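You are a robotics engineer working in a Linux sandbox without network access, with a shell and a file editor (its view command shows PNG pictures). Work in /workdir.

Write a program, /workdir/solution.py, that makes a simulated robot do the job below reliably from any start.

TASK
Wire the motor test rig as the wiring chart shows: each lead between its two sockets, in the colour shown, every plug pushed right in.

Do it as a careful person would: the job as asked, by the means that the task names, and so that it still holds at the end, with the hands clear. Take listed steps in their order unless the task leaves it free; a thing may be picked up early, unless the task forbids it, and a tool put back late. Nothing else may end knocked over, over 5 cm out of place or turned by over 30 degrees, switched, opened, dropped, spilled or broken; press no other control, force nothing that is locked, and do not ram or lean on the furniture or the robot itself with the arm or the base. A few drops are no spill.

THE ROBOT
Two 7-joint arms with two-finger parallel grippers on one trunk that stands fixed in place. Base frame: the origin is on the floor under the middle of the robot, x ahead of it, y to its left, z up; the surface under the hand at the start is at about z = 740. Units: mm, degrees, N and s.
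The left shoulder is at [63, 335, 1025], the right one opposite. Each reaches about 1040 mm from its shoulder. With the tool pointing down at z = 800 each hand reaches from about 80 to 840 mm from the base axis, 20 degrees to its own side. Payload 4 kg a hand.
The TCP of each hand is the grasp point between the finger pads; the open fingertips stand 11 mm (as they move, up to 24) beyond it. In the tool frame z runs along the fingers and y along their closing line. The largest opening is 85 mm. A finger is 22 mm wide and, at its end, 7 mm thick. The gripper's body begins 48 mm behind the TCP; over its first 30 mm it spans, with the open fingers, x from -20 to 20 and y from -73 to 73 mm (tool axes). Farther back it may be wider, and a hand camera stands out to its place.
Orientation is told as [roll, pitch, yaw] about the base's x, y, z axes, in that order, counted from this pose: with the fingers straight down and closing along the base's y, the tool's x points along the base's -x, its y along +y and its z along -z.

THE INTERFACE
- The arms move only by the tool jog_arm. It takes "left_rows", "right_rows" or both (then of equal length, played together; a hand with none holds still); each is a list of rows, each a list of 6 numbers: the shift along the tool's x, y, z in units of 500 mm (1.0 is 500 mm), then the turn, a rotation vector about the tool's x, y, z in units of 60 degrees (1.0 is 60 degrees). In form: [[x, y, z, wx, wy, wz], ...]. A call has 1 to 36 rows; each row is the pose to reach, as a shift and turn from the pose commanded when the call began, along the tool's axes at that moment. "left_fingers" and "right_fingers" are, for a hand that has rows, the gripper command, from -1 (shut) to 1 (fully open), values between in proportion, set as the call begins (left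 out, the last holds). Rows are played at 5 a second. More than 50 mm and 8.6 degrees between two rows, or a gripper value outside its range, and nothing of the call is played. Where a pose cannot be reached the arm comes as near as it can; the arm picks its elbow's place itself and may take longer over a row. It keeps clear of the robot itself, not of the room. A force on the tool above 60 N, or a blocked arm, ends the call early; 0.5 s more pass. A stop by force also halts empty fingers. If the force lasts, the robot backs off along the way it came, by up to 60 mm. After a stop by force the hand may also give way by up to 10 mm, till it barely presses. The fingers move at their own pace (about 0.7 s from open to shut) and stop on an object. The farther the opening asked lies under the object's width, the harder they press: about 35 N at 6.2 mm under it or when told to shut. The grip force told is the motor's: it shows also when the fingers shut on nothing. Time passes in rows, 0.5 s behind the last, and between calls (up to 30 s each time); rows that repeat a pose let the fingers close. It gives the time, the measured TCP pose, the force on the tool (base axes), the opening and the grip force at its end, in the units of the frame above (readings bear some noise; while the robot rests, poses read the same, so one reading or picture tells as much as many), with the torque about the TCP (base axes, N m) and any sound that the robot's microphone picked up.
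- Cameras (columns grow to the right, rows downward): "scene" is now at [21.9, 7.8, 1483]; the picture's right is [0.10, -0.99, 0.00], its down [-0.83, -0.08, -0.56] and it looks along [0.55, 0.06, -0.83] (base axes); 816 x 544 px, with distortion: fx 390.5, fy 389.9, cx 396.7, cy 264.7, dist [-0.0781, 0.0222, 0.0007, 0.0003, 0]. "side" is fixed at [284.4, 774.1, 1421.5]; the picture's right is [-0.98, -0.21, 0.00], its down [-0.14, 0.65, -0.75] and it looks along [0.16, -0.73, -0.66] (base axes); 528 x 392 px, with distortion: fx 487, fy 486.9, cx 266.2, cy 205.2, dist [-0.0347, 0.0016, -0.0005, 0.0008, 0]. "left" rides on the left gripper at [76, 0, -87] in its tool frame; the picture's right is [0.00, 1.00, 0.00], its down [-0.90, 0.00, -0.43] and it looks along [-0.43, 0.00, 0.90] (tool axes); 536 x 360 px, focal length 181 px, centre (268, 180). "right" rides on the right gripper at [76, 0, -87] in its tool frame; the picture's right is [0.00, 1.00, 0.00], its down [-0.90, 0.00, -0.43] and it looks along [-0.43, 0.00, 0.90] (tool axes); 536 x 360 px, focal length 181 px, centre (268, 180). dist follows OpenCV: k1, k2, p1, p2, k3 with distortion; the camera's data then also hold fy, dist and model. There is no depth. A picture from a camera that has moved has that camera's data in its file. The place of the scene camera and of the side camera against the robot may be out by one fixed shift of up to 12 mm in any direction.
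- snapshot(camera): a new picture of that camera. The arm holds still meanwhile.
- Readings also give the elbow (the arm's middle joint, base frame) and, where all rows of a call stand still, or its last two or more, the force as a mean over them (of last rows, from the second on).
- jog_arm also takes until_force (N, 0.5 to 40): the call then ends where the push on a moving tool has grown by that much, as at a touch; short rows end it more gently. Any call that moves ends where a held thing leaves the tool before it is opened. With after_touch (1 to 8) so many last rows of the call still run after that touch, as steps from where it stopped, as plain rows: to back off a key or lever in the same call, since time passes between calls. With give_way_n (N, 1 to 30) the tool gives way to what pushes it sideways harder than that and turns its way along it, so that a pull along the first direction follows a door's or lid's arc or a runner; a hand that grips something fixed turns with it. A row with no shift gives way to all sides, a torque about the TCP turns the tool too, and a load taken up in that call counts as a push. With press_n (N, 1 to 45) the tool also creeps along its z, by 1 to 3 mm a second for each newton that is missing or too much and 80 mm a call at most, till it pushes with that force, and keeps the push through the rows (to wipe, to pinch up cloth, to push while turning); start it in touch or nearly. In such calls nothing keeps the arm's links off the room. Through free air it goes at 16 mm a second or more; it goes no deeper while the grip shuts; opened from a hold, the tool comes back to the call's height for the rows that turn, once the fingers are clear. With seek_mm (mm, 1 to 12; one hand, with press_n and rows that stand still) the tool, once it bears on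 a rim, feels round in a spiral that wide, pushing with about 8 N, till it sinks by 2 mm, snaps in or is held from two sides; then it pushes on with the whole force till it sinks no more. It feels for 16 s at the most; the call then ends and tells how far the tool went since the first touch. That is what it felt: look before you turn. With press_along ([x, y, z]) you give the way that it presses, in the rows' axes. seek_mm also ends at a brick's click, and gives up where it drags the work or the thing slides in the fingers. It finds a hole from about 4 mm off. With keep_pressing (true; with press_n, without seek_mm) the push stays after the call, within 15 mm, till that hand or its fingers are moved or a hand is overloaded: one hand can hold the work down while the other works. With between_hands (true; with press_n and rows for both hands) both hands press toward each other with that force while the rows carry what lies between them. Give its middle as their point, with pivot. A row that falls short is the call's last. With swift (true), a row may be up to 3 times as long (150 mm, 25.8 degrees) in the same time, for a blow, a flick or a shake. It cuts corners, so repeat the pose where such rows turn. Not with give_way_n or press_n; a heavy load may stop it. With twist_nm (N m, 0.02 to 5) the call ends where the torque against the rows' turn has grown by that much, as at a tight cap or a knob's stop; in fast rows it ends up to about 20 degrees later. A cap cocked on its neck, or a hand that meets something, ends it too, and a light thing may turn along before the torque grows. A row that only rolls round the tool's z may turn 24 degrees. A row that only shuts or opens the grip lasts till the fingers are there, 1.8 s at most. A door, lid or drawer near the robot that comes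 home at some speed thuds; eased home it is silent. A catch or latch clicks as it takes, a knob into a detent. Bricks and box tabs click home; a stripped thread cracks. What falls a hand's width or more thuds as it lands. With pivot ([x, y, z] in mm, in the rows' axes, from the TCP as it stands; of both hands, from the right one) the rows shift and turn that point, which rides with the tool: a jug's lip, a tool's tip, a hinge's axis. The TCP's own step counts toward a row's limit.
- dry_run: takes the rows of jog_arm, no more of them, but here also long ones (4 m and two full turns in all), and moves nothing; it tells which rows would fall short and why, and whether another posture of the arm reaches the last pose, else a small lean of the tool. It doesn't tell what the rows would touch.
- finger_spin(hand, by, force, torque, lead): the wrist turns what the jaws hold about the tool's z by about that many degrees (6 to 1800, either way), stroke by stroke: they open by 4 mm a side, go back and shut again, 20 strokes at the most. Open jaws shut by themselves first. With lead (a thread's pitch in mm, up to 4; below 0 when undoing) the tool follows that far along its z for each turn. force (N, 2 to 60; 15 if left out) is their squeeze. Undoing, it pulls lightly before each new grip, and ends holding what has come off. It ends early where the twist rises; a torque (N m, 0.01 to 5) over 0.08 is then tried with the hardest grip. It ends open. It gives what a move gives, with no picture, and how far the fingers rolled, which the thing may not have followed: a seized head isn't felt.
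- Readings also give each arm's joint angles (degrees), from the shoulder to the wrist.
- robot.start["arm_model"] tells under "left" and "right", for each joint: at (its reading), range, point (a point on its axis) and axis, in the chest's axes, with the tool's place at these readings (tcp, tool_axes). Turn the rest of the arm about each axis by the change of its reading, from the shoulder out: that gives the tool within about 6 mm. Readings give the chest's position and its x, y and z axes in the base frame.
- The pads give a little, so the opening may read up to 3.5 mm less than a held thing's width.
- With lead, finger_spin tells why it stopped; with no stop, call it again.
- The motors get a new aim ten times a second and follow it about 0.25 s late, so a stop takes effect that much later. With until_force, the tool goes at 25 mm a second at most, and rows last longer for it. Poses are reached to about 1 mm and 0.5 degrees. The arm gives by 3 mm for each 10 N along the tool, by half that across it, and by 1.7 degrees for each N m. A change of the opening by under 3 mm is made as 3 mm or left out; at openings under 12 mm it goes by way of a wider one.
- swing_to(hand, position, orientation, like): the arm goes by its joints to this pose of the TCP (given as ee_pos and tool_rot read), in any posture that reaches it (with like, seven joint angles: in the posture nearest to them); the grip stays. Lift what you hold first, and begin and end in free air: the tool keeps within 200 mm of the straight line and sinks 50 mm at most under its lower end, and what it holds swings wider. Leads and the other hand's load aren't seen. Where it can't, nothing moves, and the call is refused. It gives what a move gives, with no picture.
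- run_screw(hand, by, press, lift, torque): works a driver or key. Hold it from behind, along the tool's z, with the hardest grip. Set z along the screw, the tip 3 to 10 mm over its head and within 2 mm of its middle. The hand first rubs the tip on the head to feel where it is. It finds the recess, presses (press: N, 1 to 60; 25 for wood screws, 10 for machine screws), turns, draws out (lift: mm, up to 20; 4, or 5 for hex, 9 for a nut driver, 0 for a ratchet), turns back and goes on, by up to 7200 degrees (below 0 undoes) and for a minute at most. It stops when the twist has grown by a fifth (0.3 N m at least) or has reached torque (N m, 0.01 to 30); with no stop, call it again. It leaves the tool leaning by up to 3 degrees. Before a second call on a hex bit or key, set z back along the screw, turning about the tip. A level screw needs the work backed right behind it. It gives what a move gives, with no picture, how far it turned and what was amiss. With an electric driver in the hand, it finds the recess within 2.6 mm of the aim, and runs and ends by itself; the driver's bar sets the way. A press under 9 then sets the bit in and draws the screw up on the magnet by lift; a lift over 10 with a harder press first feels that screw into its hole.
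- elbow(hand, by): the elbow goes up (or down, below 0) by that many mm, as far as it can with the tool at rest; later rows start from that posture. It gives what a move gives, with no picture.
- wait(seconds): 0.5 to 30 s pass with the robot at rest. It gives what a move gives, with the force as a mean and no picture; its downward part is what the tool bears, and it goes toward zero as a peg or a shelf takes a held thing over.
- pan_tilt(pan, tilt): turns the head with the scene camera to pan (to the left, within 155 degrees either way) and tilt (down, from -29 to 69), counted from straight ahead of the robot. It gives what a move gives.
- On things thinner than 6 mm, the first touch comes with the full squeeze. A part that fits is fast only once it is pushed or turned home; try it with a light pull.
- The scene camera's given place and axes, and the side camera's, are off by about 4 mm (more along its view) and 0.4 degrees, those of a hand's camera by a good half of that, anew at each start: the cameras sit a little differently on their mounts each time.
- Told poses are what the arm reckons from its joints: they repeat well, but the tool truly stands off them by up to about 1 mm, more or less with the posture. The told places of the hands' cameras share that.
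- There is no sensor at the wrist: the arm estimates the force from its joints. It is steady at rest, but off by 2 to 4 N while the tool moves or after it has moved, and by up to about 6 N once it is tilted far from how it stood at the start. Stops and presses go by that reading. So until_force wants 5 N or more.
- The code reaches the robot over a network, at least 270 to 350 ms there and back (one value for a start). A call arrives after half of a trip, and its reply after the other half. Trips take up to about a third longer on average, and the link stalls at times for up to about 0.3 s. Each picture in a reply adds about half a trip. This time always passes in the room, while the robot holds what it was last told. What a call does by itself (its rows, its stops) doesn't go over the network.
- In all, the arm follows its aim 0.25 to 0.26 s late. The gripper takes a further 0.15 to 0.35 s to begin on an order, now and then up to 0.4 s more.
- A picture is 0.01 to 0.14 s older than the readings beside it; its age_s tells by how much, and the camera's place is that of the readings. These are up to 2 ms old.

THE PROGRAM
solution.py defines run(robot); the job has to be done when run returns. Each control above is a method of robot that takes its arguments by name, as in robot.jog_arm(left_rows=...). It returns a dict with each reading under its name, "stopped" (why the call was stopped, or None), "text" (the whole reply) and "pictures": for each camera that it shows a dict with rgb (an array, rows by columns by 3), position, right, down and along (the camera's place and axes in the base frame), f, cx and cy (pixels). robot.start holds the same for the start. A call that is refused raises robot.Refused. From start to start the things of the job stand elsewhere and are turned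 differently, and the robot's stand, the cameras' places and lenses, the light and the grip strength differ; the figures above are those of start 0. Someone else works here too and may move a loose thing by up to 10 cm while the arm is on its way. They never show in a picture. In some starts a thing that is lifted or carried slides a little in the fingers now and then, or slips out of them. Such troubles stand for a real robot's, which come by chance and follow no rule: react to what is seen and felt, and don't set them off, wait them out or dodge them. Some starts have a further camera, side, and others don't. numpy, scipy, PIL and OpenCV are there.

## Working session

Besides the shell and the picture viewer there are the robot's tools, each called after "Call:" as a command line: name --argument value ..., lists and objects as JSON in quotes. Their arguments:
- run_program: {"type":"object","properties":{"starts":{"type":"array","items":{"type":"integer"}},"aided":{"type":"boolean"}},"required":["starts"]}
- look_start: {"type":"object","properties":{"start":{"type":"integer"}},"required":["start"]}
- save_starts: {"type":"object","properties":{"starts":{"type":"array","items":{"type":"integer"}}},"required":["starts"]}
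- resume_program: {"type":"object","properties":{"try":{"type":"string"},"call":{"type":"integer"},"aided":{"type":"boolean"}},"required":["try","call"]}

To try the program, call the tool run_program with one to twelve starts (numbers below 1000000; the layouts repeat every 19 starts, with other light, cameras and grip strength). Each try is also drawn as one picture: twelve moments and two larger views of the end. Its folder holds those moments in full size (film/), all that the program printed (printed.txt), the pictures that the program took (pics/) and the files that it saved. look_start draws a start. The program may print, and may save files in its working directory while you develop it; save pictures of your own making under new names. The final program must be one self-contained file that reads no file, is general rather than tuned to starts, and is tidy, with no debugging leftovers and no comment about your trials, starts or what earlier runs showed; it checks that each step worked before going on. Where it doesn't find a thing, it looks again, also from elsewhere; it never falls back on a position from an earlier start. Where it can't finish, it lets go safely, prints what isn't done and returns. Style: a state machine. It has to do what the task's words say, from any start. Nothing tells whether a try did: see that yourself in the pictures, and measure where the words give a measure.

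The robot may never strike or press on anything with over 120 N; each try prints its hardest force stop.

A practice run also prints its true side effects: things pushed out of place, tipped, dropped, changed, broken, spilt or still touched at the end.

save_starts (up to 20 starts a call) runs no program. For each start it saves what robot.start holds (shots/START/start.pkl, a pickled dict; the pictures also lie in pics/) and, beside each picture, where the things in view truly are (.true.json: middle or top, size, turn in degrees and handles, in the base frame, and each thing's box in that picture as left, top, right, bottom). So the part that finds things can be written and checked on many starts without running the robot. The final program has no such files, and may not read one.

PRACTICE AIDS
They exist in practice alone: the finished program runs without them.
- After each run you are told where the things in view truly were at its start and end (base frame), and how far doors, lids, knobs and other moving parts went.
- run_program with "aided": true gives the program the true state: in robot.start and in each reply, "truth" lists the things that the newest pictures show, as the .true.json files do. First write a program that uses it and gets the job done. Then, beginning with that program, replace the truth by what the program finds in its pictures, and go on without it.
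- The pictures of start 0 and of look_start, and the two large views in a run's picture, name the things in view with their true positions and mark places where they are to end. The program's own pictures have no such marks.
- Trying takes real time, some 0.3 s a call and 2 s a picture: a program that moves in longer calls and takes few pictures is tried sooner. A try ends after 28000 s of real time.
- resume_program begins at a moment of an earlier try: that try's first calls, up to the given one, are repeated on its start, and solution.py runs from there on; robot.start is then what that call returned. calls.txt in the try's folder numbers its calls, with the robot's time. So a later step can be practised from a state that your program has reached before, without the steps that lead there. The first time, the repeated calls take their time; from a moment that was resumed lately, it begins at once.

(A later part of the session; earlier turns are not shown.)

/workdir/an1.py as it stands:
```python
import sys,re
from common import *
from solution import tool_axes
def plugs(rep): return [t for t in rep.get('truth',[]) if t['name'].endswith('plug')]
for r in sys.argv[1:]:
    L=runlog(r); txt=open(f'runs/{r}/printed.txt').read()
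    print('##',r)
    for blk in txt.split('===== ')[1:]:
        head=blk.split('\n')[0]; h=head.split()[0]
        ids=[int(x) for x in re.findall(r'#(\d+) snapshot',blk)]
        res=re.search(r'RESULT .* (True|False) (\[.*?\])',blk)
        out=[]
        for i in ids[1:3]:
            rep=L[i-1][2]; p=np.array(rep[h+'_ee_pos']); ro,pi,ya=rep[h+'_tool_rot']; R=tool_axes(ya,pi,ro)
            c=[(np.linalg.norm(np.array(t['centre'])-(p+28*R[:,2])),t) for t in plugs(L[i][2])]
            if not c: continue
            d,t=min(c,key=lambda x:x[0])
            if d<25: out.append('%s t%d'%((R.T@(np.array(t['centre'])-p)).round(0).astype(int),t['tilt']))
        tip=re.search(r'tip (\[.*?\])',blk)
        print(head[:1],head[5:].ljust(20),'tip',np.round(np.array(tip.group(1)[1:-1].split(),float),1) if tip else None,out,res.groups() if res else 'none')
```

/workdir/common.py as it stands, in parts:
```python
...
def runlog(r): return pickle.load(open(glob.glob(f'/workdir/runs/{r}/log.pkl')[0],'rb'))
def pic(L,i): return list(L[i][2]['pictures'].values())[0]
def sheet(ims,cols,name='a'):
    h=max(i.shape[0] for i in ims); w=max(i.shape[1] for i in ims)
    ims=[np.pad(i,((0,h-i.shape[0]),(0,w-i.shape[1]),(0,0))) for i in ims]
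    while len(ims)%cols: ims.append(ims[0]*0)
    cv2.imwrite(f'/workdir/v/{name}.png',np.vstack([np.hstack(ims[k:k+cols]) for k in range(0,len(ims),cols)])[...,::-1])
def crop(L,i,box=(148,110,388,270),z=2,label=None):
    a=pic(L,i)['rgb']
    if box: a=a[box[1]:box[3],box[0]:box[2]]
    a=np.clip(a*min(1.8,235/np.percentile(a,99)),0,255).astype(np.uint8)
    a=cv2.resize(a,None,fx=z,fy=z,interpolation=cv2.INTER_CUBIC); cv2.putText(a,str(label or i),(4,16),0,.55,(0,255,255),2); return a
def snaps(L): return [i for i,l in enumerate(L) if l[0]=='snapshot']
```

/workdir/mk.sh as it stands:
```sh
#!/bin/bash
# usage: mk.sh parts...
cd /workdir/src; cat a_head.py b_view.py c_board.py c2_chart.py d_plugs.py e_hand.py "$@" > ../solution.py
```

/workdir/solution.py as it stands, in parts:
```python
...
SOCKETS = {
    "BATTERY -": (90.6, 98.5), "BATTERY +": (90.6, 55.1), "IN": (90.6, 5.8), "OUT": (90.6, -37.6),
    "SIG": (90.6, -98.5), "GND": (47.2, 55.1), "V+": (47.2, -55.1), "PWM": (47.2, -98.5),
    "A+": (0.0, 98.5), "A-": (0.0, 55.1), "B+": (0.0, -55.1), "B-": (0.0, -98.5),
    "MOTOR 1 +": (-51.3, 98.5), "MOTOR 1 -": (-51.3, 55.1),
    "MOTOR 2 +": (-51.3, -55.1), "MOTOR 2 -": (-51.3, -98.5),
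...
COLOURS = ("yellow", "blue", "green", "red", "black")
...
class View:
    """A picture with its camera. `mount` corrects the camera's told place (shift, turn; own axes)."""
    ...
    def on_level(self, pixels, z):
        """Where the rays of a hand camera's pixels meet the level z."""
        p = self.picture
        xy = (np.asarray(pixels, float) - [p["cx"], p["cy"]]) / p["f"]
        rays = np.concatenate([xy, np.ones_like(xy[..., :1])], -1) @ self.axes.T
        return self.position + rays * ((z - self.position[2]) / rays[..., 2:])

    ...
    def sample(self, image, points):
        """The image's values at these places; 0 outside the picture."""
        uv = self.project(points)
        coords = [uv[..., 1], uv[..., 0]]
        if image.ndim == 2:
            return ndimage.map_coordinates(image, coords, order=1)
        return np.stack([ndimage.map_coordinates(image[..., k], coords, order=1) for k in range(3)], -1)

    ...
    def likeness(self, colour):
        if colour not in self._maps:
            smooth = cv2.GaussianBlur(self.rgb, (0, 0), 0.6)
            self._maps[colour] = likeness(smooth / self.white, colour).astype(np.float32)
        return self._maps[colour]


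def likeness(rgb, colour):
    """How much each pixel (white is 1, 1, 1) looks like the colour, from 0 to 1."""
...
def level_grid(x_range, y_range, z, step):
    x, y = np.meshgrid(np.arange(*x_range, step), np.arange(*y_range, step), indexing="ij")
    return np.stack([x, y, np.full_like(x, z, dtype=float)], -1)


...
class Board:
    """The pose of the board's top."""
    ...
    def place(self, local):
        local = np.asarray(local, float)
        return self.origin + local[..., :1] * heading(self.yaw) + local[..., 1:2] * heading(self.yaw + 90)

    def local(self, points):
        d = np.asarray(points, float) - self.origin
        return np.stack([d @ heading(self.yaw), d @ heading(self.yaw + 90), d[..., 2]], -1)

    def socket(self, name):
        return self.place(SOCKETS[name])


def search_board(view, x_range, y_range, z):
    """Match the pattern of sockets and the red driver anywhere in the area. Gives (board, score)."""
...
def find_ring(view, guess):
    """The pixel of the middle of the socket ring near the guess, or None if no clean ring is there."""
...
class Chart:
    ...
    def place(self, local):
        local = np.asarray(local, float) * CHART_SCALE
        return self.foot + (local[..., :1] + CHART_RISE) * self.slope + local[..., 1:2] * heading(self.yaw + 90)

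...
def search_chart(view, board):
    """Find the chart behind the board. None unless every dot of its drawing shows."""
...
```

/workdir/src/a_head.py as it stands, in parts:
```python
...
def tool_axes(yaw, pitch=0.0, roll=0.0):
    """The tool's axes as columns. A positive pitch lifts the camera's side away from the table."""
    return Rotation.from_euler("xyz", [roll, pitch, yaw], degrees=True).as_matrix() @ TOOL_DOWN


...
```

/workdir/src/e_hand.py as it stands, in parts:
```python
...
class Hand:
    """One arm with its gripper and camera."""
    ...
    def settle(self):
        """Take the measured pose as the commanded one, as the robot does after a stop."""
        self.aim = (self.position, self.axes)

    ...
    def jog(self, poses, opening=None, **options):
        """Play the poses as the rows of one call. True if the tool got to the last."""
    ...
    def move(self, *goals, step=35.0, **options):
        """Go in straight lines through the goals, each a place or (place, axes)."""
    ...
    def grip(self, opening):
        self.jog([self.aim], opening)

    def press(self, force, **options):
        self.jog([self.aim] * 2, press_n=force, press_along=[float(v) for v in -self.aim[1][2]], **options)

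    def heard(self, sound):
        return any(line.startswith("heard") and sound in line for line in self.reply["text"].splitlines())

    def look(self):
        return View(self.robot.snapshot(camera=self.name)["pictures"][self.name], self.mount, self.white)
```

```bash
cd /workdir && cat > an3.py <<'EOF'
import sys,re
from common import *
from solution import *
np.set_printoptions(suppress=True,precision=2,linewidth=200)
acc={n:[] for n in SOCKETS}
for r in ['006_start8','006_start3','006_start6','005_start5','005_start18','005_start0','006_start11']:
    L=runlog(r); txt=open(f'runs/{r}/printed.txt').read()
    b=Board(*np.array(re.findall(r'mount (\[.*?\]) (\[.*?\])',txt)[0][1].strip('[]').split(),float))
    P={}
    for l in L:
        for t in l[2].get('truth',[]):
            if t['name'].endswith('plug') and t['centre'][2] in(782,783) and t['tilt']<3:
                for n in SOCKETS:
                    if np.linalg.norm(b.socket(n)[:2]-t['centre'][:2])<6: P[n]=np.array(t['centre'])
    if len(P)<10: continue
    loc=np.array([SOCKETS[n] for n in P]); X=np.array(list(P.values()))
    f=least_squares(lambda x:(Board(x[0],x[1],775,x[2]).place(loc*x[3:5])-X)[:,:2].ravel(),[*b.origin[:2],b.yaw,1,1])
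    print(r,len(P),f.x,b.pose,np.abs(f.fun).max())
    bb=Board(f.x[0],f.x[1],775,f.x[2])
    for n in P: acc[n].append(bb.local(P[n])[:2])
for n in acc: print(n,SOCKETS[n],np.mean(acc[n],0))
L=runlog('006_start8'); txt=open('runs/006_start8/printed.txt').read()
m,b=[np.array(x.strip('[]').split(),float) for x in re.findall(r'mount (\[.*?\]) (\[.*?\])',txt)[0]]; b=Board(*b)
ims=[]
for i in (5,9,11):
    v=View(pic(L,i),m)
    g=b.place(level_grid((-80,120),(-125,125),0,0.5)[...,:2])
    ims.append(np.clip(v.sample(v.rgb,g)*1.2,0,255).astype(np.uint8)[::-1,::-1])
sheet(ims,3)
EOF
python3 an3.py
```

```text
006_start8 10 [500.29 123.18  -0.88   1.01   1.02] [499.59 123.95 774.06  -0.81] 0.43174146060215435
BATTERY - (90.6, 98.5) [ 92.18 100.25]
BATTERY + (90.6, 55.1) [91.86 56.24]
IN (90.6, 5.8) [91.62  6.23]
OUT (90.6, -37.6) nan
SIG (90.6, -98.5) nan
GND (47.2, 55.1) [47.86 55.57]
V+ (47.2, -55.1) nan
PWM (47.2, -98.5) nan
A+ (0.0, 98.5) [ 0.17 99.84]
A- (0.0, 55.1) [-0.15 55.83]
B+ (0.0, -55.1) [ -0.43 -56.19]
B- (0.0, -98.5) nan
MOTOR 1 + (-51.3, 98.5) [-51.83 100.04]
MOTOR 1 - (-51.3, 55.1) [-52.16  56.03]
MOTOR 2 + (-51.3, -55.1) nan
MOTOR 2 - (-51.3, -98.5) [-51.76 -99.98]
numpy/_core/fromnumeric.py:3860: RuntimeWarning: Mean of empty slice.
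  return _methods._mean(a, axis=axis, dtype=dtype,
numpy/_core/_methods.py:144: RuntimeWarning: invalid value encountered in scalar divide
  ret = ret.dtype.type(ret / rcount)
```

View /workdir/v/a.png

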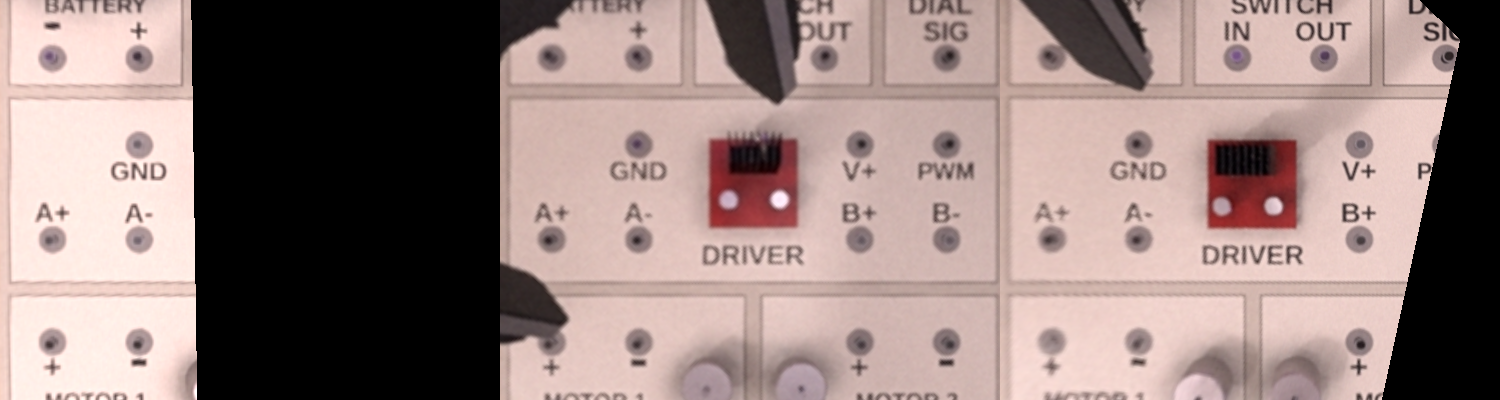

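```bash
cd /workdir && cat > an4.py <<'EOF'
import sys,re
from common import *
from solution import *
np.set_printoptions(suppress=True,precision=2,linewidth=200)
acc={n:[] for n in SOCKETS}
g=level_grid((-9,9.01),(-9,9.01),0,0.2)
for r in ['006_start8','006_start3','006_start6','006_start11','006_start9','006_start14','005_start5']:
    L=runlog(r); txt=open(f'runs/{r}/printed.txt').read()
    for h,(m,b) in zip(('left','right'),re.findall(r'mount (\[.*?\]) (\[.*?\])',txt)):
        m,b=[np.array(x.strip('[]').split(),float) for x in (m,b)]; b=Board(*b)
        for i in snaps(L):
            if L[i][1]['camera']!=h: continue
            v=View(pic(L,i),m)
            for n in SOCKETS:
                d=v.position-b.socket(n)
                if d[2]>190 or np.linalg.norm(d[:2])/d[2]>0.45: continue
                px=find_ring(v,b.socket(n))
                if px is None: continue
                c=v.on_level(px,b.origin[2]); P=Board(*c,b.yaw).place(g[...,:2])
                a=v.sample(v.grey,P); acc[n].append(a/np.percentile(a,90))
ims=[];A=[];B=[]
for n in acc:
    a=np.mean(acc[n],0); r=np.linalg.norm(g,axis=-1)
    w=np.clip(np.median(a[(r>4.5)&(r<5.5)])-0.04-a,0,None)*(r<4.5)
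    o=(w[...,None]*g[...,:2]).sum((0,1))/w.sum(); print(n,len(acc[n]),o); A.append(SOCKETS[n]);B.append(o)
    im=cv2.resize(np.clip(a*240,0,255).astype(np.uint8)[::-1,::-1],None,fx=2,fy=2); ims.append(np.dstack([im]*3))
A=np.array(A);B=np.array(B)
for k in (0,1): print(np.polyfit(A[:,k],B[:,k],1)*[1000,1])
sheet(ims,8)
EOF
python3 an4.py
```

```text
BATTERY - 14 [0.51 0.86]
BATTERY + 23 [0.74 0.87]
IN 43 [0.82 0.17]
OUT 57 [ 0.81 -0.41]
SIG 18 [ 0.54 -0.87]
GND 8 [0.41 0.96]
V+ 91 [ 0.41 -0.77]
PWM 19 [ 0.29 -1.01]
A+ 9 [-0.09  0.92]
A- 41 [-0.35  0.97]
B+ 46 [-0.38 -0.72]
B- 26 [-0.32 -0.89]
MOTOR 1 + 10 [-0.63  0.98]
MOTOR 1 - 61 [-0.89  0.83]
MOTOR 2 + 65 [-0.79 -0.55]
MOTOR 2 - 7 [-0.46 -0.64]
[10.04 -0.21]
[10.41  0.09]
```

View /workdir/v/a.png

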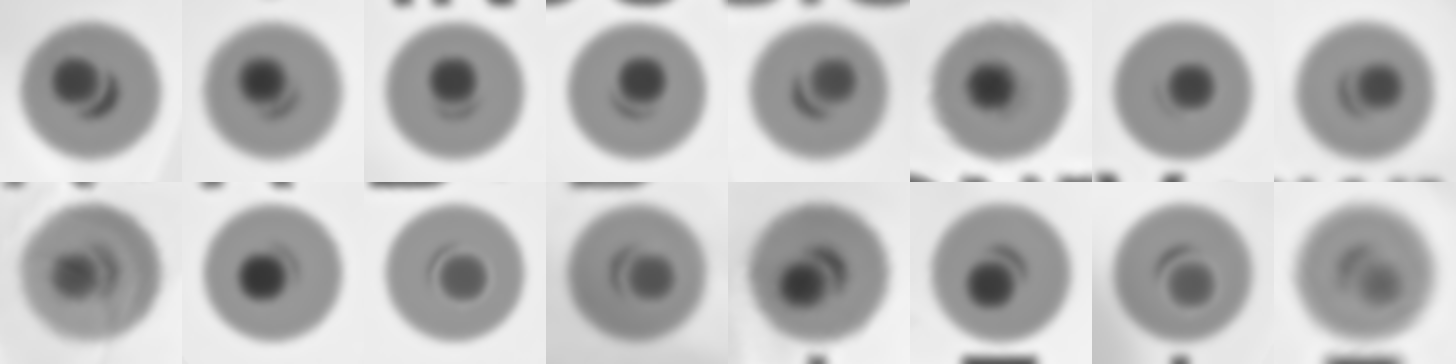

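```bash
cd /workdir && awk '/===== left 1/,/===== left 2/' runs/006_start14/printed.txt | sed -e "s/'press_along[^]]*]//" | cut -c1-250 | tail -n +10; grep -h "^TOP\|^AGAIN" runs/006*/printed.txt | awk '{print $1, /True/?"T":"F"}' | sort | uniq -c; grep -h "^TOP.*True\|^AGAIN.*True" runs/006*/printed.txt; python3 -c "
from common import *
L=runlog('006_start14')
s=[i for i in snaps(L) if 27<=i<=47]
sheet([crop(L,i,box=(208,130,328,250),z=3) for i in s],4)
for i in s: print(i,[(t['centre'],t['tilt']) for t in L[i][2]['truth'] if t['name']=='yellow plug' and t['centre'][1]>50])
"
```

```text
  #29 snapshot {'camera': 'left'} 
board 10 True [-0.07  0.05 -0.2  -0.01]
  #30 65.8 l [515.2, 93.1, 828.7] [-0.1, -0.1, 58.5] F [-0.3, 0.9, 1.7] o 12.8 j7 65  
  #31 snapshot {'camera': 'left'} 
board 9 [-0.11  0.13  0.09 -0.01]
err [ 0.22  0.13 -3.4 ]
  #32 68.4 l [515.9, 93.1, 824.4] [-0.1, -0.1, 58.5] F [-0.1, 2.4, 2.1] o 12.8 j7 65 {'until_force': 6} stopped in row 6 (left hand): the force on the tool changed by as much as was asked; the c
touch [ 0.48 -0.13 -0.9 ]
  #33 74.8 l [516.3, 97.0, 815.6] [0.6, 0.0, 58.5] F [-0.9, 0.1, 0.3] o 12.8 j7 66 {'press_n': 24, , 'seek_mm': 4} the left tool went since the first touch: [0.5, 3.9, -8.7] | stopped in row 2 (left hand): it sank and bears again, or is held from two
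RESULT A+ False [ 0.88  3.77 -9.7 ] [-3.67  1.12  9.71]
  #34 snapshot {'camera': 'left'} 
  #35 76.5 l [516.5, 96.8, 815.6] [0.7, 0.0, 58.5] F [-6.1, 3.7, 21.3] o 12.8 j7 66 {'press_n': 27, } 
AGAIN A+ False [ 1.08  3.57 -9.7 ]
  #36 snapshot {'camera': 'left'} 
  #37 79.3 l [516.4, 96.8, 815.6] [0.6, 0.0, 58.5] F [-0.8, 0.2, 0.7] o 26.9 j7 66 {'left_fingers': -0.3647058823529412} 
  #38 80.7 l [516.9, 98.0, 854.2] [0.6, 0.0, 58.5] F [-0.2, 0.7, -1.3] o 26.9 j7 68  
  #39 snapshot {'camera': 'left'} 
  #40 82.8 l [515.0, 93.6, 836.9] [0.7, 0.0, 58.5] F [-0.6, 0.8, -0.3] o 0.0 j7 67 {'left_fingers': -1.0} 
  #41 83.9 l [515.1, 93.5, 837.1] [0.7, 0.0, 58.5] F [-0.5, 0.8, -0.2] o 0.0 j7 67 {'left_fingers': -1.0} 
  #42 85.4 l [515.6, 92.7, 836.2] [0.7, 0.0, 58.5] F [0.3, 1.6, -0.1] o 0.0 j7 67 {'until_force': 6} stopped in row 3 (left hand): the force on the tool changed by as much as was asked; the c
top touch [ 0.23 -0.27  7.57]
  #43 86.6 l [516.9, 91.9, 835.8] [0.2, -0.1, 58.5] F [-2.9, 2.6, 18.1] o 0.0 j7 66 {'press_n': 28, } 
TOP A+ False [ 1.53 -1.07  7.17]
  #44 87.7 l [514.7, 94.6, 851.8] [0.6, 0.0, 58.5] F [-0.4, 0.7, -1.6] o 0.0 j7 68  
  #45 snapshot {'camera': 'left'} 
===== left 2 blue MOTOR 1 -
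     82 AGAIN F
      2 AGAIN T
     82 TOP F
AGAIN B+ True [ -0.24  -2.89 -16.39]
AGAIN MOTOR 2 - True [ -2.37  -2.22 -17.36]
29 [([462.0, 96.0, 783.0], 1), ([515.0, 92.0, 842.0], 2)]
31 [([462.0, 96.0, 783.0], 1), ([515.0, 92.0, 802.0], 2)]
34 [([462.0, 96.0, 783.0], 1), ([515.0, 95.0, 789.0], 5)]
36 [([462.0, 96.0, 783.0], 1), ([515.0, 95.0, 789.0], 5)]
39 [([462.0, 96.0, 783.0], 1), ([515.0, 95.0, 789.0], 3)]
45 [([462.0, 96.0, 783.0], 1), ([514.0, 94.0, 789.0], 0)]
47 [([462.0, 96.0, 783.0], 1), ([514.0, 94.0, 789.0], 0)]
```

View /workdir/v/a.png

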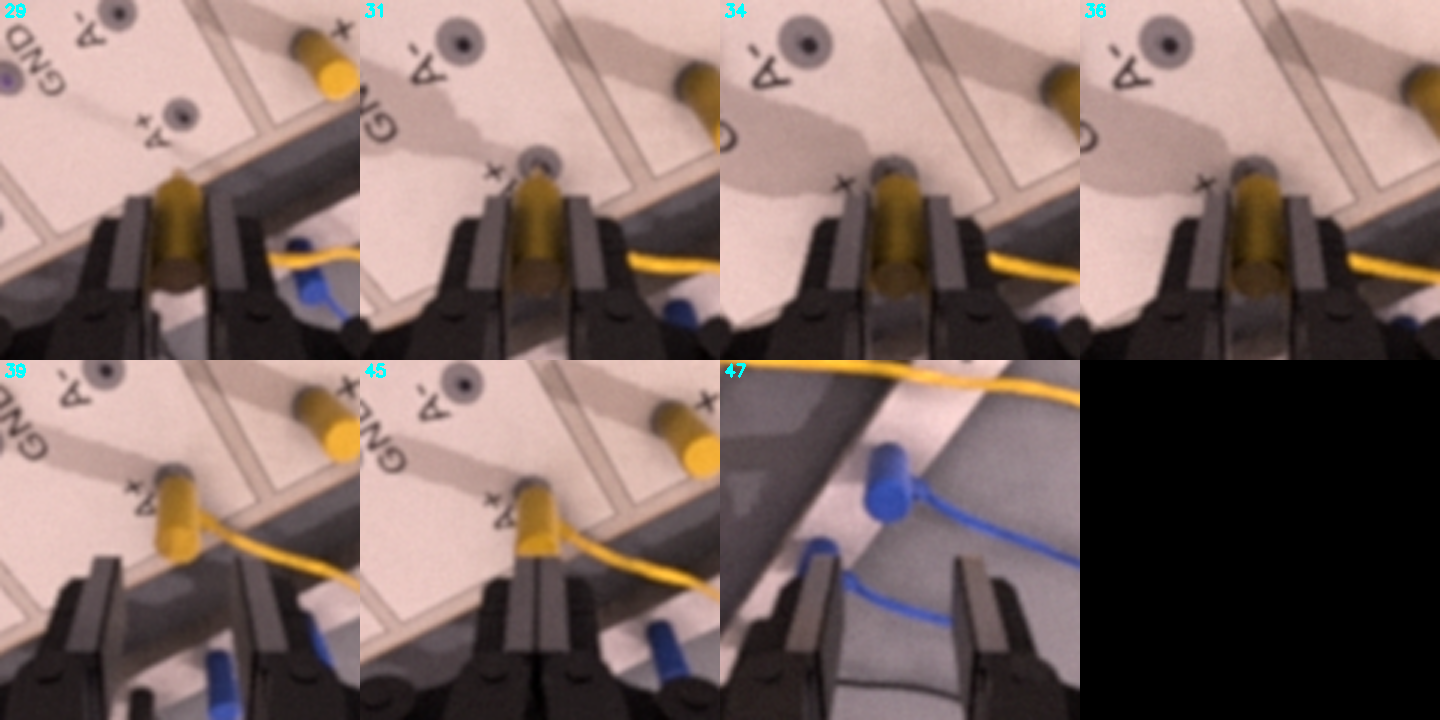

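```bash
cd /workdir && cat > src/dev.py <<'EOF'


_out=open('log.txt','w')
_print=print
def print(*a):
    _print(*a,file=_out,flush=True)
    if a and isinstance(a[0],str) and a[0].startswith(('!','Not done','Done')): _print(*a)
class _Rec:
    def __init__(s,robot):
        s._r=robot; s.start=robot.start; s.Refused=robot.Refused; s.log=[('start',{},robot.start)]
    def __getattr__(s,n):
        f=getattr(s._r,n)
        def g(**k):
            r=f(**k); s.log.append((n,k,r))
            if n=='jog_arm':
                h='left' if 'left_rows' in k else 'right'
                x=[l for l in r['text'].split('\n') if not l.startswith(('left_','right_','chest','head','t:','left joints','right joints'))]
                print('  #%d'%(len(s.log)-1),r['t'],h[0],r[h+'_ee_pos'],r[h+'_tool_rot'],'F',r[h+'_wrist_force'],'o',r[h+'_opening'],'j7',round(r[h+'_joint angles'][6]),{a[-7:]:round(b,2) for a,b in k.items() if 'rows' not in a and 'along' not in a} or '',' | '.join(l.replace('the left tool ','').replace('the right tool ','').replace(' hand)',')').replace('since the first touch','').replace('stopped in ','')[:60] for l in x))
            else: print('  #%d'%(len(s.log)-1),n,*k.values())
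            return r
        return g
_run=run
def run(robot):
    import pickle
    np.set_printoptions(suppress=True,precision=2,linewidth=200)
    r=_Rec(robot)
    try: _run(r)
    finally: pickle.dump(r.log,open('log.pkl','wb'))
EOF
cat > src/x1.py <<'EOF'
def run(robot):
    h=Hand(robot,'left'); R=tool_axes(58.5)
    p=np.array([515.4,93.8,828.6])
    h.move((p+[0,0,20],R),opening=0); h.grip(0); h.move(p-[0,0,3],step=3,until_force=6)
    for f in (20,25,30,36,44):
        h.jog([h.aim]*6,press_n=f); print('!',f,h.position,h.reply['left_wrist_force'],h.heard('snap'))
        if h.heard('snap'): break
    h.move(h.aim[0]+[0,0,30]); h.look()
EOF
./mk.sh x1.py dev.py
```

```text
(no output)
```

Call:
resume_program --try "006_start14" --call 38 --aided true

```text
start 14: the program ran to its end; ended at 98 s after 10 calls; force stops 0; side effects: none; picture: runs/007_start14/film.png
truly, at the start (base frame, mm): yellow lead middle [446.0, 283.0, 748.0]; yellow plug middle [426.0, 180.0, 766.0], turned 90.0 degrees; yellow plug middle [466.0, 180.0, 766.0], turned 90.0 degrees; blue lead middle [526.0, 283.0, 748.0]; blue plug middle [506.0, 180.0, 766.0], turned 90.0 degrees; blue plug middle [546.0, 180.0, 766.0], turned 90.0 degrees; black lead middle [606.0, 283.0, 748.0]; black plug middle [586.0, 180.0, 766.0], turned 90.0 degrees; black plug middle [626.0, 180.0, 766.0], turned 90.0 degrees; red lead middle [686.0, 283.0, 748.0]; red plug middle [666.0, 180.0, 766.0], turned 90.0 degrees; red plug middle [706.0, 180.0, 766.0], turned 90.0 degrees; yellow lead middle [446.0, -272.0, 748.0]; yellow plug middle [426.0, -170.0, 766.0], turned -90.0 degrees; yellow plug middle [466.0, -170.0, 766.0], turned -90.0 degrees; blue lead middle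 [526.0, -273.0, 748.0]
truly, at the end (base frame, mm): yellow lead middle [443.0, 185.0, 760.0]; yellow plug middle [462.0, 95.0, 783.0], turned 115.0 degrees; yellow plug middle [514.0, 94.0, 786.0], turned 115.0 degrees; blue lead middle [526.0, 283.0, 748.0]; blue plug middle [506.0, 180.0, 766.0], turned 90.0 degrees; blue plug middle [546.0, 180.0, 766.0], turned 90.0 degrees; black lead middle [606.0, 283.0, 748.0]; black plug middle [586.0, 180.0, 766.0], turned 90.0 degrees; black plug middle [626.0, 180.0, 766.0], turned 90.0 degrees; red lead middle [686.0, 283.0, 748.0]; red plug middle [666.0, 180.0, 766.0], turned 90.0 degrees; red plug middle [706.0, 180.0, 766.0], turned 90.0 degrees; yellow lead middle [446.0, -272.0, 748.0]; yellow plug middle [426.0, -170.0, 766.0], turned -90.0 degrees; yellow plug middle [466.0, -170.0, 766.0], turned -90.0 degrees; blue lead middle [526.0, -273.0, 748.0]
! 20 [516.2  91.4 833.6] [-4.3, 2.6, 19.9] False
! 25 [516.5  91.2 833.4] [-5.7, 3.5, 25.4] False
! 30 [516.5  90.9 833.3] [-5.4, 4.3, 29.0] False
! 36 [516.5  90.7 833.6] [-7.2, 5.5, 36.0] False
! 44 [516.6  90.5 833.5] [-9.1, 6.8, 43.4] False
```

```bash
cd /workdir && cat > src/x1.py <<'EOF'
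def run(robot):
    h=Hand(robot,'left'); R=tool_axes(58.5)
    p=np.array([515.4,93.8,828.6])
    h.move((p+[0,0,20],R),opening=0); h.grip(0); h.move(p-[0,0,3],step=3,until_force=6)
    for f in (10,15,20,25,30):
        h.jog([h.aim]*8,press_n=f,give_way_n=1); print('!',f,h.position,h.reply['left_tool_rot'],h.reply['left_wrist_force'],h.heard('snap'),h.reply['stopped'])
        if h.heard('snap'): break
    h.move(h.aim[0]+[0,0,30]); h.look()
EOF
./mk.sh x1.py dev.py
```

```text
(no output)
```

Call:
resume_program --try "006_start14" --call 38

```text
start 14: the program ran to its end; ended at 92 s after 7 calls; force stops 0; side effects: none; picture: runs/008_start14/film.png
truly, at the start (base frame, mm): yellow lead middle [446.0, 283.0, 748.0]; yellow plug middle [426.0, 180.0, 766.0], turned 90.0 degrees; yellow plug middle [466.0, 180.0, 766.0], turned 90.0 degrees; blue lead middle [526.0, 283.0, 748.0]; blue plug middle [506.0, 180.0, 766.0], turned 90.0 degrees; blue plug middle [546.0, 180.0, 766.0], turned 90.0 degrees; black lead middle [606.0, 283.0, 748.0]; black plug middle [586.0, 180.0, 766.0], turned 90.0 degrees; black plug middle [626.0, 180.0, 766.0], turned 90.0 degrees; red lead middle [686.0, 283.0, 748.0]; red plug middle [666.0, 180.0, 766.0], turned 90.0 degrees; red plug middle [706.0, 180.0, 766.0], turned 90.0 degrees; yellow lead middle [446.0, -272.0, 748.0]; yellow plug middle [426.0, -170.0, 766.0], turned -90.0 degrees; yellow plug middle [466.0, -170.0, 766.0], turned -90.0 degrees; blue lead middle [526.0, -273.0, 748.0]
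truly, at the end (base frame, mm): yellow lead middle [443.0, 185.0, 759.0]; yellow plug middle [462.0, 95.0, 783.0], turned 115.0 degrees; yellow plug middle [514.0, 94.0, 782.0], turned 115.0 degrees; blue lead middle [526.0, 283.0, 748.0]; blue plug middle [506.0, 180.0, 766.0], turned 90.0 degrees; blue plug middle [546.0, 180.0, 766.0], turned 90.0 degrees; black lead middle [606.0, 283.0, 748.0]; black plug middle [586.0, 180.0, 766.0], turned 90.0 degrees; black plug middle [626.0, 180.0, 766.0], turned 90.0 degrees; red lead middle [686.0, 283.0, 748.0]; red plug middle [666.0, 180.0, 766.0], turned 90.0 degrees; red plug middle [706.0, 180.0, 766.0], turned 90.0 degrees; yellow lead middle [446.0, -272.0, 748.0]; yellow plug middle [426.0, -170.0, 766.0], turned -90.0 degrees; yellow plug middle [466.0, -170.0, 766.0], turned -90.0 degrees; blue lead middle [526.0, -273.0, 748.0]
! 10 [515.7  91.3 834.3] [-0.4, -0.7, 58.9] [-1.4, -0.3, 10.2] False None
! 15 [514.4  91.6 829.7] [-0.3, -0.4, 58.3] [-1.7, 0.9, 10.7] True None
```

```bash
cd /workdir && cat > src/x1.py <<'EOF'
def run(robot):
    h=Hand(robot,'left'); R=tool_axes(58.5)
    c=np.array([514.8,94.8,824.8])
    for off,seek in [((0,0),10),((1.5,0),10),((0,1.5),10),((-2.5,0),10),((0,-2.5),10),((2.5,2.5),10),((-3.5,0),10),((3.5,0),10),((0,3.5),10),((1,0),0),((0,1),0),((2,0),0)]:
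        g=c+R@np.r_[off,0]
        h.move((g+[0,0,4],R),step=8); h.move(g+[0,0,2],g-[0,0,8],step=2,until_force=6); a=h.position-c; t=h.reply['t']
        if seek: h.press(seek,seek_mm=5)
        b=h.position-c; t=h.reply['t']-t; s0=h.heard('snap')
        h.jog([h.aim]*8,press_n=20,give_way_n=1); d=h.position-c; s=h.heard('snap')
        print('!',off,seek,(R.T@a).round(1),(R.T@b).round(1),round(t),s0,(R.T@d).round(1),s,h.reply['left_tool_rot'],h.reply['left_wrist_force'])
        if not (s or s0):
            if d[2]>-6: h.move(h.aim[0]+[0,0,10]); h.settle(); continue
        h.grip(24); h.move(h.aim[0]+[0,0,12]); h.settle(); h.move((c-[0,0,15],R),step=10); h.grip(0); h.move(c+[0,0,4],step=3); h.settle()
EOF
./mk.sh x1.py dev.py
```

```text
(no output)
```

Call:
resume_program --try "006_start14" --call 30

```text
start 14: the program ran to its end; ended at 297 s after 101 calls; force stops 1, the hardest at 60 N; side effects: none; picture: runs/009_start14/film.png
truly, at the start (base frame, mm): yellow lead middle [446.0, 283.0, 748.0]; yellow plug middle [426.0, 180.0, 766.0], turned 90.0 degrees; yellow plug middle [466.0, 180.0, 766.0], turned 90.0 degrees; blue lead middle [526.0, 283.0, 748.0]; blue plug middle [506.0, 180.0, 766.0], turned 90.0 degrees; blue plug middle [546.0, 180.0, 766.0], turned 90.0 degrees; black lead middle [606.0, 283.0, 748.0]; black plug middle [586.0, 180.0, 766.0], turned 90.0 degrees; black plug middle [626.0, 180.0, 766.0], turned 90.0 degrees; red lead middle [686.0, 283.0, 748.0]; red plug middle [666.0, 180.0, 766.0], turned 90.0 degrees; red plug middle [706.0, 180.0, 766.0], turned 90.0 degrees; yellow lead middle [446.0, -272.0, 748.0]; yellow plug middle [426.0, -170.0, 766.0], turned -90.0 degrees; yellow plug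 middle [466.0, -170.0, 766.0], turned -90.0 degrees; blue lead middle [526.0, -273.0, 748.0]
truly, at the end (base frame, mm): yellow lead middle [427.0, 190.0, 761.0]; yellow plug middle [462.0, 95.0, 783.0], turned 116.0 degrees; yellow plug middle [509.0, 118.0, 780.0], turned 113.0 degrees; blue lead middle [526.0, 283.0, 748.0]; blue plug middle [506.0, 180.0, 766.0], turned 90.0 degrees; blue plug middle [546.0, 180.0, 766.0], turned 90.0 degrees; black lead middle [606.0, 283.0, 748.0]; black plug middle [586.0, 180.0, 766.0], turned 90.0 degrees; black plug middle [626.0, 180.0, 766.0], turned 90.0 degrees; red lead middle [686.0, 283.0, 748.0]; red plug middle [666.0, 180.0, 766.0], turned 90.0 degrees; red plug middle [706.0, 180.0, 766.0], turned 90.0 degrees; yellow lead middle [446.0, -272.0, 748.0]; yellow plug middle [426.0, -170.0, 766.0], turned -90.0 degrees; yellow plug middle [466.0, -170.0, 766.0], turned -90.0 degrees; blue lead middle [526.0, -273.0, 748.0]
! (0, 0) 10 [-0.4 -0.1  1.5] [-0.9  0.7 10.4] 3 False [-0.2  0.6 15.6] True [-0.4, -1.1, 59.1] [-0.5, 1.5, 19.1]
! (1.5, 0) 10 [ 2.1 -0.1  1.1] [ 0.7  0.6 10.2] 3 False [ 0.8  0.7 15.6] True [-0.4, 0.7, 59.0] [-1.2, 1.7, 19.0]
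! (0, 1.5) 10 [0.4 1.2 3.9] [-0.3  2.  10.2] 18 False [ 0.5  0.4 15.1] True [0.2, -0.8, 59.6] [-1.6, -0.6, 18.6]
! (-2.5, 0) 10 [-2.   0.5  2.1] [-1.3  0.1 10.7] 3 False [-0.9  0.1 15.8] True [0.4, 0.4, 58.5] [-0.4, 0.9, 18.6]
! (0, -2.5) 10 [ 0.1 -2.4  0.1] [-0.4 -0.   9.7] 6 False [ 0.1  0.1 15. ] True [0.4, -0.1, 58.5] [-0.2, 1.0, 19.6]
! (2.5, 2.5) 10 [2.5 2.2 0.3] [ 0.7  0.9 10.5] 5 False [ 1.   0.1 15.4] True [0.2, -1.7, 58.9] [-3.5, 2.3, 20.0]
! (-3.5, 0) 10 [-3.6  1.  -0.5] [-2.   0.5  9.1] 4 False [-1.4  0.6 14.5] True [-0.2, 0.2, 59.4] [-0.7, 1.6, 17.8]
! (3.5, 0) 10 [ 3.9  0.2 -0.6] [9.5 2.9 1.8] 18 False [8.2 2.3 2.7] False [-0.2, 0.1, 58.3] [1.1, 1.9, 19.0]
! (0, 3.5) 10 [0.2 5.1 2.2] [-5.1  1.4  6.2] 18 False [-9.9  2.2 12.3] False [-0.9, -0.5, 58.9] [1.3, 2.3, 16.2]
! (1, 0) 0 [0.7 0.4 8.6] [0.7 0.4 8.6] 0 False [ 2.  -1.3 14.6] False [-1.7, -0.1, 59.1] [-0.4, 0.7, 18.9]
! (0, 1) 0 [-0.5  0.8  8. ] [-0.5  0.8  8. ] 0 False [ 1.7 -2.7 14.9] False [1.5, -1.2, 58.8] [0.0, 1.0, 19.4]
! (2, 0) 0 [2.2 0.1 8.1] [2.2 0.1 8.1] 0 False [ 4.4 -0.8 27. ] False [-0.6, 0.2, 57.9] [-1.2, -0.1, 1.2]
```

```bash
cd /workdir && grep -c "LOST" runs/006*/printed.txt | tr '\n' ' '; grep -c MISSING runs/006*/printed.txt | tr '\n' ' '; echo; grep -h -o "heard: [a-z ,]*" runs/00[56]*/printed.txt | sort | uniq -c; grep -h "^board [0-9]" runs/006*/printed.txt | python3 -c "
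import sys,re,numpy as np
a=np.array([np.array(re.search(r'\[(.*)\]',l).group(1).split(),float) for l in sys.stdin]); print(np.abs(a).max(0),a.std(0))"
python3 an1.py $(ls runs | grep 006 | grep -v start13) | sed 's/  */ /g' | python3 -c "
import sys,re,numpy as np
for l in sys.stdin:
    if l[0]=='#': r=l.strip(); continue
    m=re.search(r'tip \[(.*?)\] \[.\[(.*?)\] t(\d+)',l)
    if not m: continue
    t=np.array(m.group(1).split(),float); c=np.array(m.group(2).split(),float)
    if abs(t[2]-51.3)<1.2 and (abs(t[2]-24.5-c[2])>2 or int(m.group(3))>3 or abs(c[0]-t[0])>4.5): print(r,l.strip())
"; for r in runs/006*; do echo $r $(grep -m1 -n "MISSING\|LOST" $r/printed.txt) $(grep -m1 -n "RESULT.*False" $r/printed.txt | cut -c1-30); done; python3 -c "
from common import *
from solution import *
L=runlog('006_start13'); v=View(pic(L,3)); b,s=search_board(v,(200,950),(-500,500),775); ch=search_chart(v,b)
g=ch.place(level_grid((-100,160),(-200,130),0,0.5)[...,:2])
sheet([pic(L,3)['rgb'],v.sample(v.rgb,g).astype(np.uint8)[::-1,::-1]],2)
paper = v.sample(v.rgb, ch.place(level_grid((-70, 110), (-110, 110), 0, 4.0)[..., :2])); white=np.median(paper.reshape(-1,3),0); print(white)
for n,d in SOCKETS.items():
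    s=v.sample(v.rgb,ch.place([d]))[0]/white; print(n,s.round(2),[round(float(likeness(s,c)),1) for c in COLOURS])
"
```

```text
runs/006_start10/printed.txt:0 runs/006_start11/printed.txt:0 runs/006_start12/printed.txt:0 runs/006_start13/printed.txt:0 runs/006_start14/printed.txt:0 runs/006_start2/printed.txt:0 runs/006_start3/printed.txt:1 runs/006_start4/printed.txt:0 runs/006_start6/printed.txt:0 runs/006_start7/printed.txt:0 runs/006_start8/printed.txt:1 runs/006_start9/printed.txt:1 runs/006_start10/printed.txt:0 runs/006_start11/printed.txt:0 runs/006_start12/printed.txt:0 runs/006_start13/printed.txt:0 runs/006_start14/printed.txt:0 runs/006_start2/printed.txt:0 runs/006_start3/printed.txt:0 runs/006_start4/printed.txt:0 runs/006_start6/printed.txt:0 runs/006_start7/printed.txt:0 runs/006_start8/printed.txt:0 runs/006_start9/printed.txt:0 
      1 heard: pop
      1 heard: pop 
      2 heard: snap
    132 heard: snap 
[2.2  1.81 0.77 0.31] [0.31000262 0.37844367 0.21994851 0.0582913 ]
## 006_start6 l 2 blue MOTOR 1 - tip [-0. -0.1 50.6] ['[ 5 0 25] t1', '[ 3 0 26] t1'] ('True', '[ -1.4 3.13 -17.58]')
## 006_start7 l 2 blue MOTOR 1 - tip [ 0.1 -0.1 51.2] ['[-1 0 29] t15', '[-1 0 29] t15'] ('False', '[ 2.6 -4.56 -6.23]')
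runs/006_start10 45:RESULT MOTOR 1 + False [-1.
runs/006_start11 45:RESULT MOTOR 1 + False [ 2.
runs/006_start12 45:RESULT MOTOR 1 + False [-2.
runs/006_start13
runs/006_start14 66:RESULT A+ False [ 0.88 3.7
runs/006_start2 45:RESULT MOTOR 1 + False [-2.
runs/006_start3 183:LOST
runs/006_start4 66:RESULT A+ False [ 2.96 10
runs/006_start6 45:RESULT MOTOR 1 + False [ 5.
runs/006_start7 87:RESULT MOTOR 1 - False [ 2.
runs/006_start8 305:LOST 280:RESULT MOTOR 2 + False [
runs/006_start9 464:LOST 67:RESULT A+ False [-1.22 0.5
```

View /workdir/v/a.png

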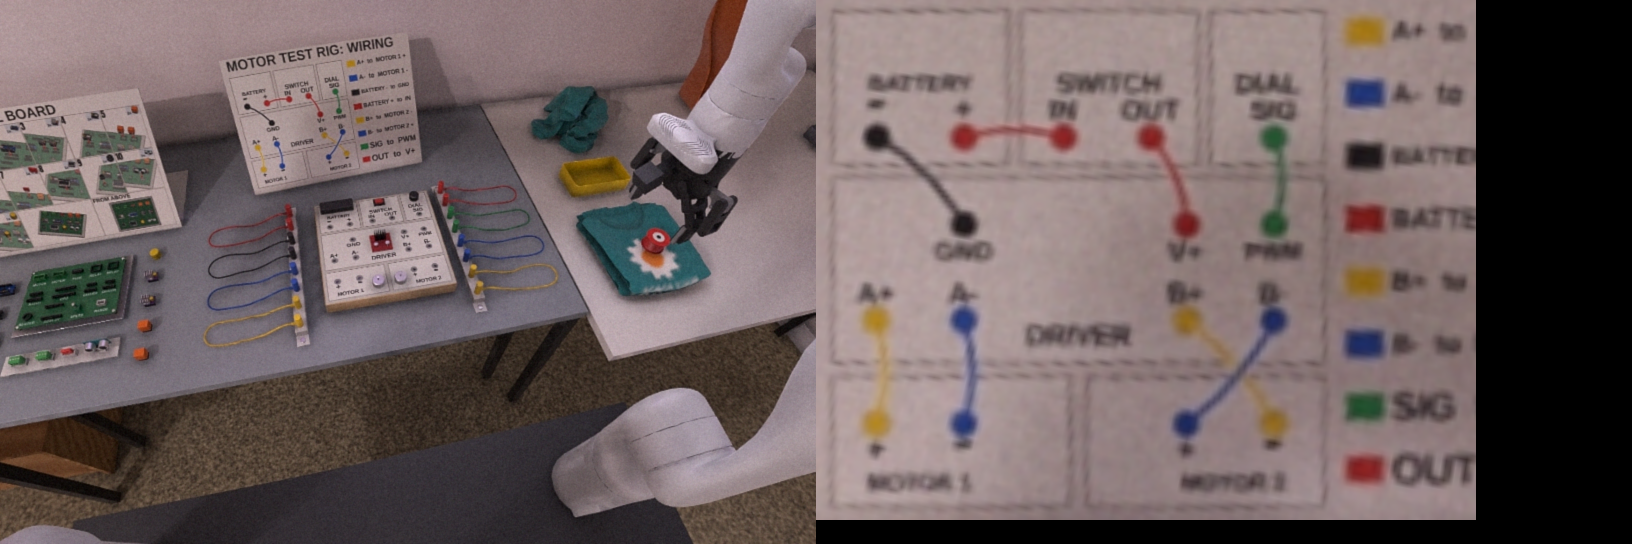

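```bash
cd /workdir && cat > mk.sh <<'EOF'
#!/bin/bash
cd /workdir/src; P="a_head.py b_view.py c_board.py c2_chart.py d_plugs.py $(ls d2_*.py 2>/dev/null) e_hand.py"
cat $P "$@" > ../solution.py; cat $P $(ls f_*.py g_*.py 2>/dev/null) > ../lib.py
EOF
./mk.sh x1.py dev.py; cat log.txt | cut -c1-70 | head -20; for s in 3 8 9; do grep -B3 -A4 "^LOST" runs/006_start$s/printed.txt | cut -c1-230; done;  python3 -c "
from common import *
import re
ims=[]
for s in (3,8,9):
    L=runlog(f'006_start{s}'); txt=open(f'runs/006_start{s}/printed.txt').read()
    ids=[int(x) for x in re.findall(r'#(\d+) snapshot',txt.split('LOST')[1])[:2]]
    ims+=[crop(L,i,box=(88,40,448,300),z=1.4) for i in ids]
L=runlog('006_start7'); ims+=[crop(L,i,box=(208,150,328,236),z=4.2) for i in snaps(L) if 38<i<50][:3]
sheet(ims,3)
"
```

```text
[152.57085 133.02377 132.26613]
BATTERY - [0.22 0.21 0.22] [0.0, 0.0, 0.0, 0.0, 1.0]
BATTERY + [0.97 0.29 0.31] [0.0, 0.0, 0.0, 1.0, 0.0]
IN [0.94 0.27 0.27] [0.0, 0.0, 0.0, 1.0, 0.0]
OUT [0.91 0.26 0.27] [0.0, 0.0, 0.0, 1.0, 0.0]
SIG [0.24 0.64 0.37] [0.0, 0.0, 1.0, 0.0, 0.0]
GND [0.21 0.2  0.22] [0.0, 0.0, 0.0, 0.0, 1.0]
V+ [0.78 0.2  0.21] [0.0, 0.0, 0.0, 1.0, 0.0]
PWM [0.25 0.59 0.35] [0.0, 0.0, 1.0, 0.0, 0.0]
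A+ [1.16 0.99 0.25] [1.0, 0.0, 0.0, 0.0, 0.0]
A- [0.26 0.46 0.96] [0.0, 1.0, 0.0, 0.0, 0.0]
B+ [0.94 0.79 0.21] [1.0, 0.0, 0.0, 0.0, 0.0]
B- [0.21 0.34 0.74] [0.0, 1.0, 0.0, 0.0, 0.0]
MOTOR 1 + [1.17 1.02 0.29] [1.0, 0.0, 0.0, 0.0, 0.0]
MOTOR 1 - [0.25 0.42 0.93] [0.0, 1.0, 0.0, 0.0, 0.0]
MOTOR 2 + [0.17 0.31 0.71] [0.0, 1.0, 0.0, 0.0, 0.0]
MOTOR 2 - [0.95 0.79 0.24] [1.0, 0.0, 0.0, 0.0, 0.0]
  #99 183.7 l [705.8, 230.3, 793.2] [0.2, 0.0, 89.9] F [-0.1, 1.0, 0.3] o 12.8 j7 52 {'left_fingers': -1.0} 
tip [-3.000e-02  1.100e-01  5.077e+01]
  #100 187.0 l [668.0, 110.0, 868.8] [-0.4, 0.4, 67.3] F [-1.3, 1.8, -0.3] o 12.8 j7 63  left hand out of reach, approached as far as the arm can: row 12 (row 12: joint 1 at its e
LOST
  #101 snapshot {'camera': 'left'} 
  #102 189.3 l [668.7, 112.0, 879.2] [-0.6, 0.4, 67.3] F [0.0, 0.8, -2.0] o 60.5 j7 63 {'left_fingers': 0.41176470588235303} left hand out of reach, approached as far as the arm can: row 1 (row 1: joint 1 at its end
  #103 snapshot {'camera': 'left'} 
  #104 192.1 l [559.6, 232.7, 904.4] [-0.1, 0.0, 90.1] F [0.9, 0.1, -0.9] o 60.5 j7 29  
  #168 301.7 r [494.2, -71.9, 784.7] [-0.2, -0.3, -105.1] F [-1.8, -1.5, 8.7] o 13.7 j7 48 {'right_fingers': -1.0} 
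tip [ 2.06  1.38 44.01]
  #169 303.6 r [494.6, -67.9, 848.6] [-0.2, -0.2, -103.0] F [-1.6, 0.6, 0.4] o 0.0 j7 50  stopped in row 6 (right hand): the held thing left the tool; the commanded pose is now the
LOST
  #170 snapshot {'camera': 'right'} 
  #171 305.5 r [495.3, -68.2, 908.5] [-0.3, -0.1, -102.9] F [0.2, 1.8, -0.7] o 60.5 j7 49 {'right_fingers': 0.41176470588235303} 
  #172 snapshot {'camera': 'right'} 
===== right 4 green PWM
  #278 561.1 r [616.6, -121.7, 786.0] [-0.4, -0.1, -34.9] F [1.5, 0.5, 7.9] o 14.0 j7 107 {'right_fingers': -1.0} 
tip [ 0.06  1.49 43.87]
  #279 564.5 r [553.9, -13.3, 850.6] [-0.5, 0.2, -59.8] F [0.8, -0.2, 0.9] o 2.5 j7 75  
LOST
  #280 snapshot {'camera': 'right'} 
  #281 567.0 r [554.6, -13.4, 910.8] [-0.4, 0.2, -60.2] F [0.6, -0.4, 0.7] o 60.5 j7 76 {'right_fingers': 0.41176470588235303} 
  #282 snapshot {'camera': 'right'} 
===== right 7 red OUT
```

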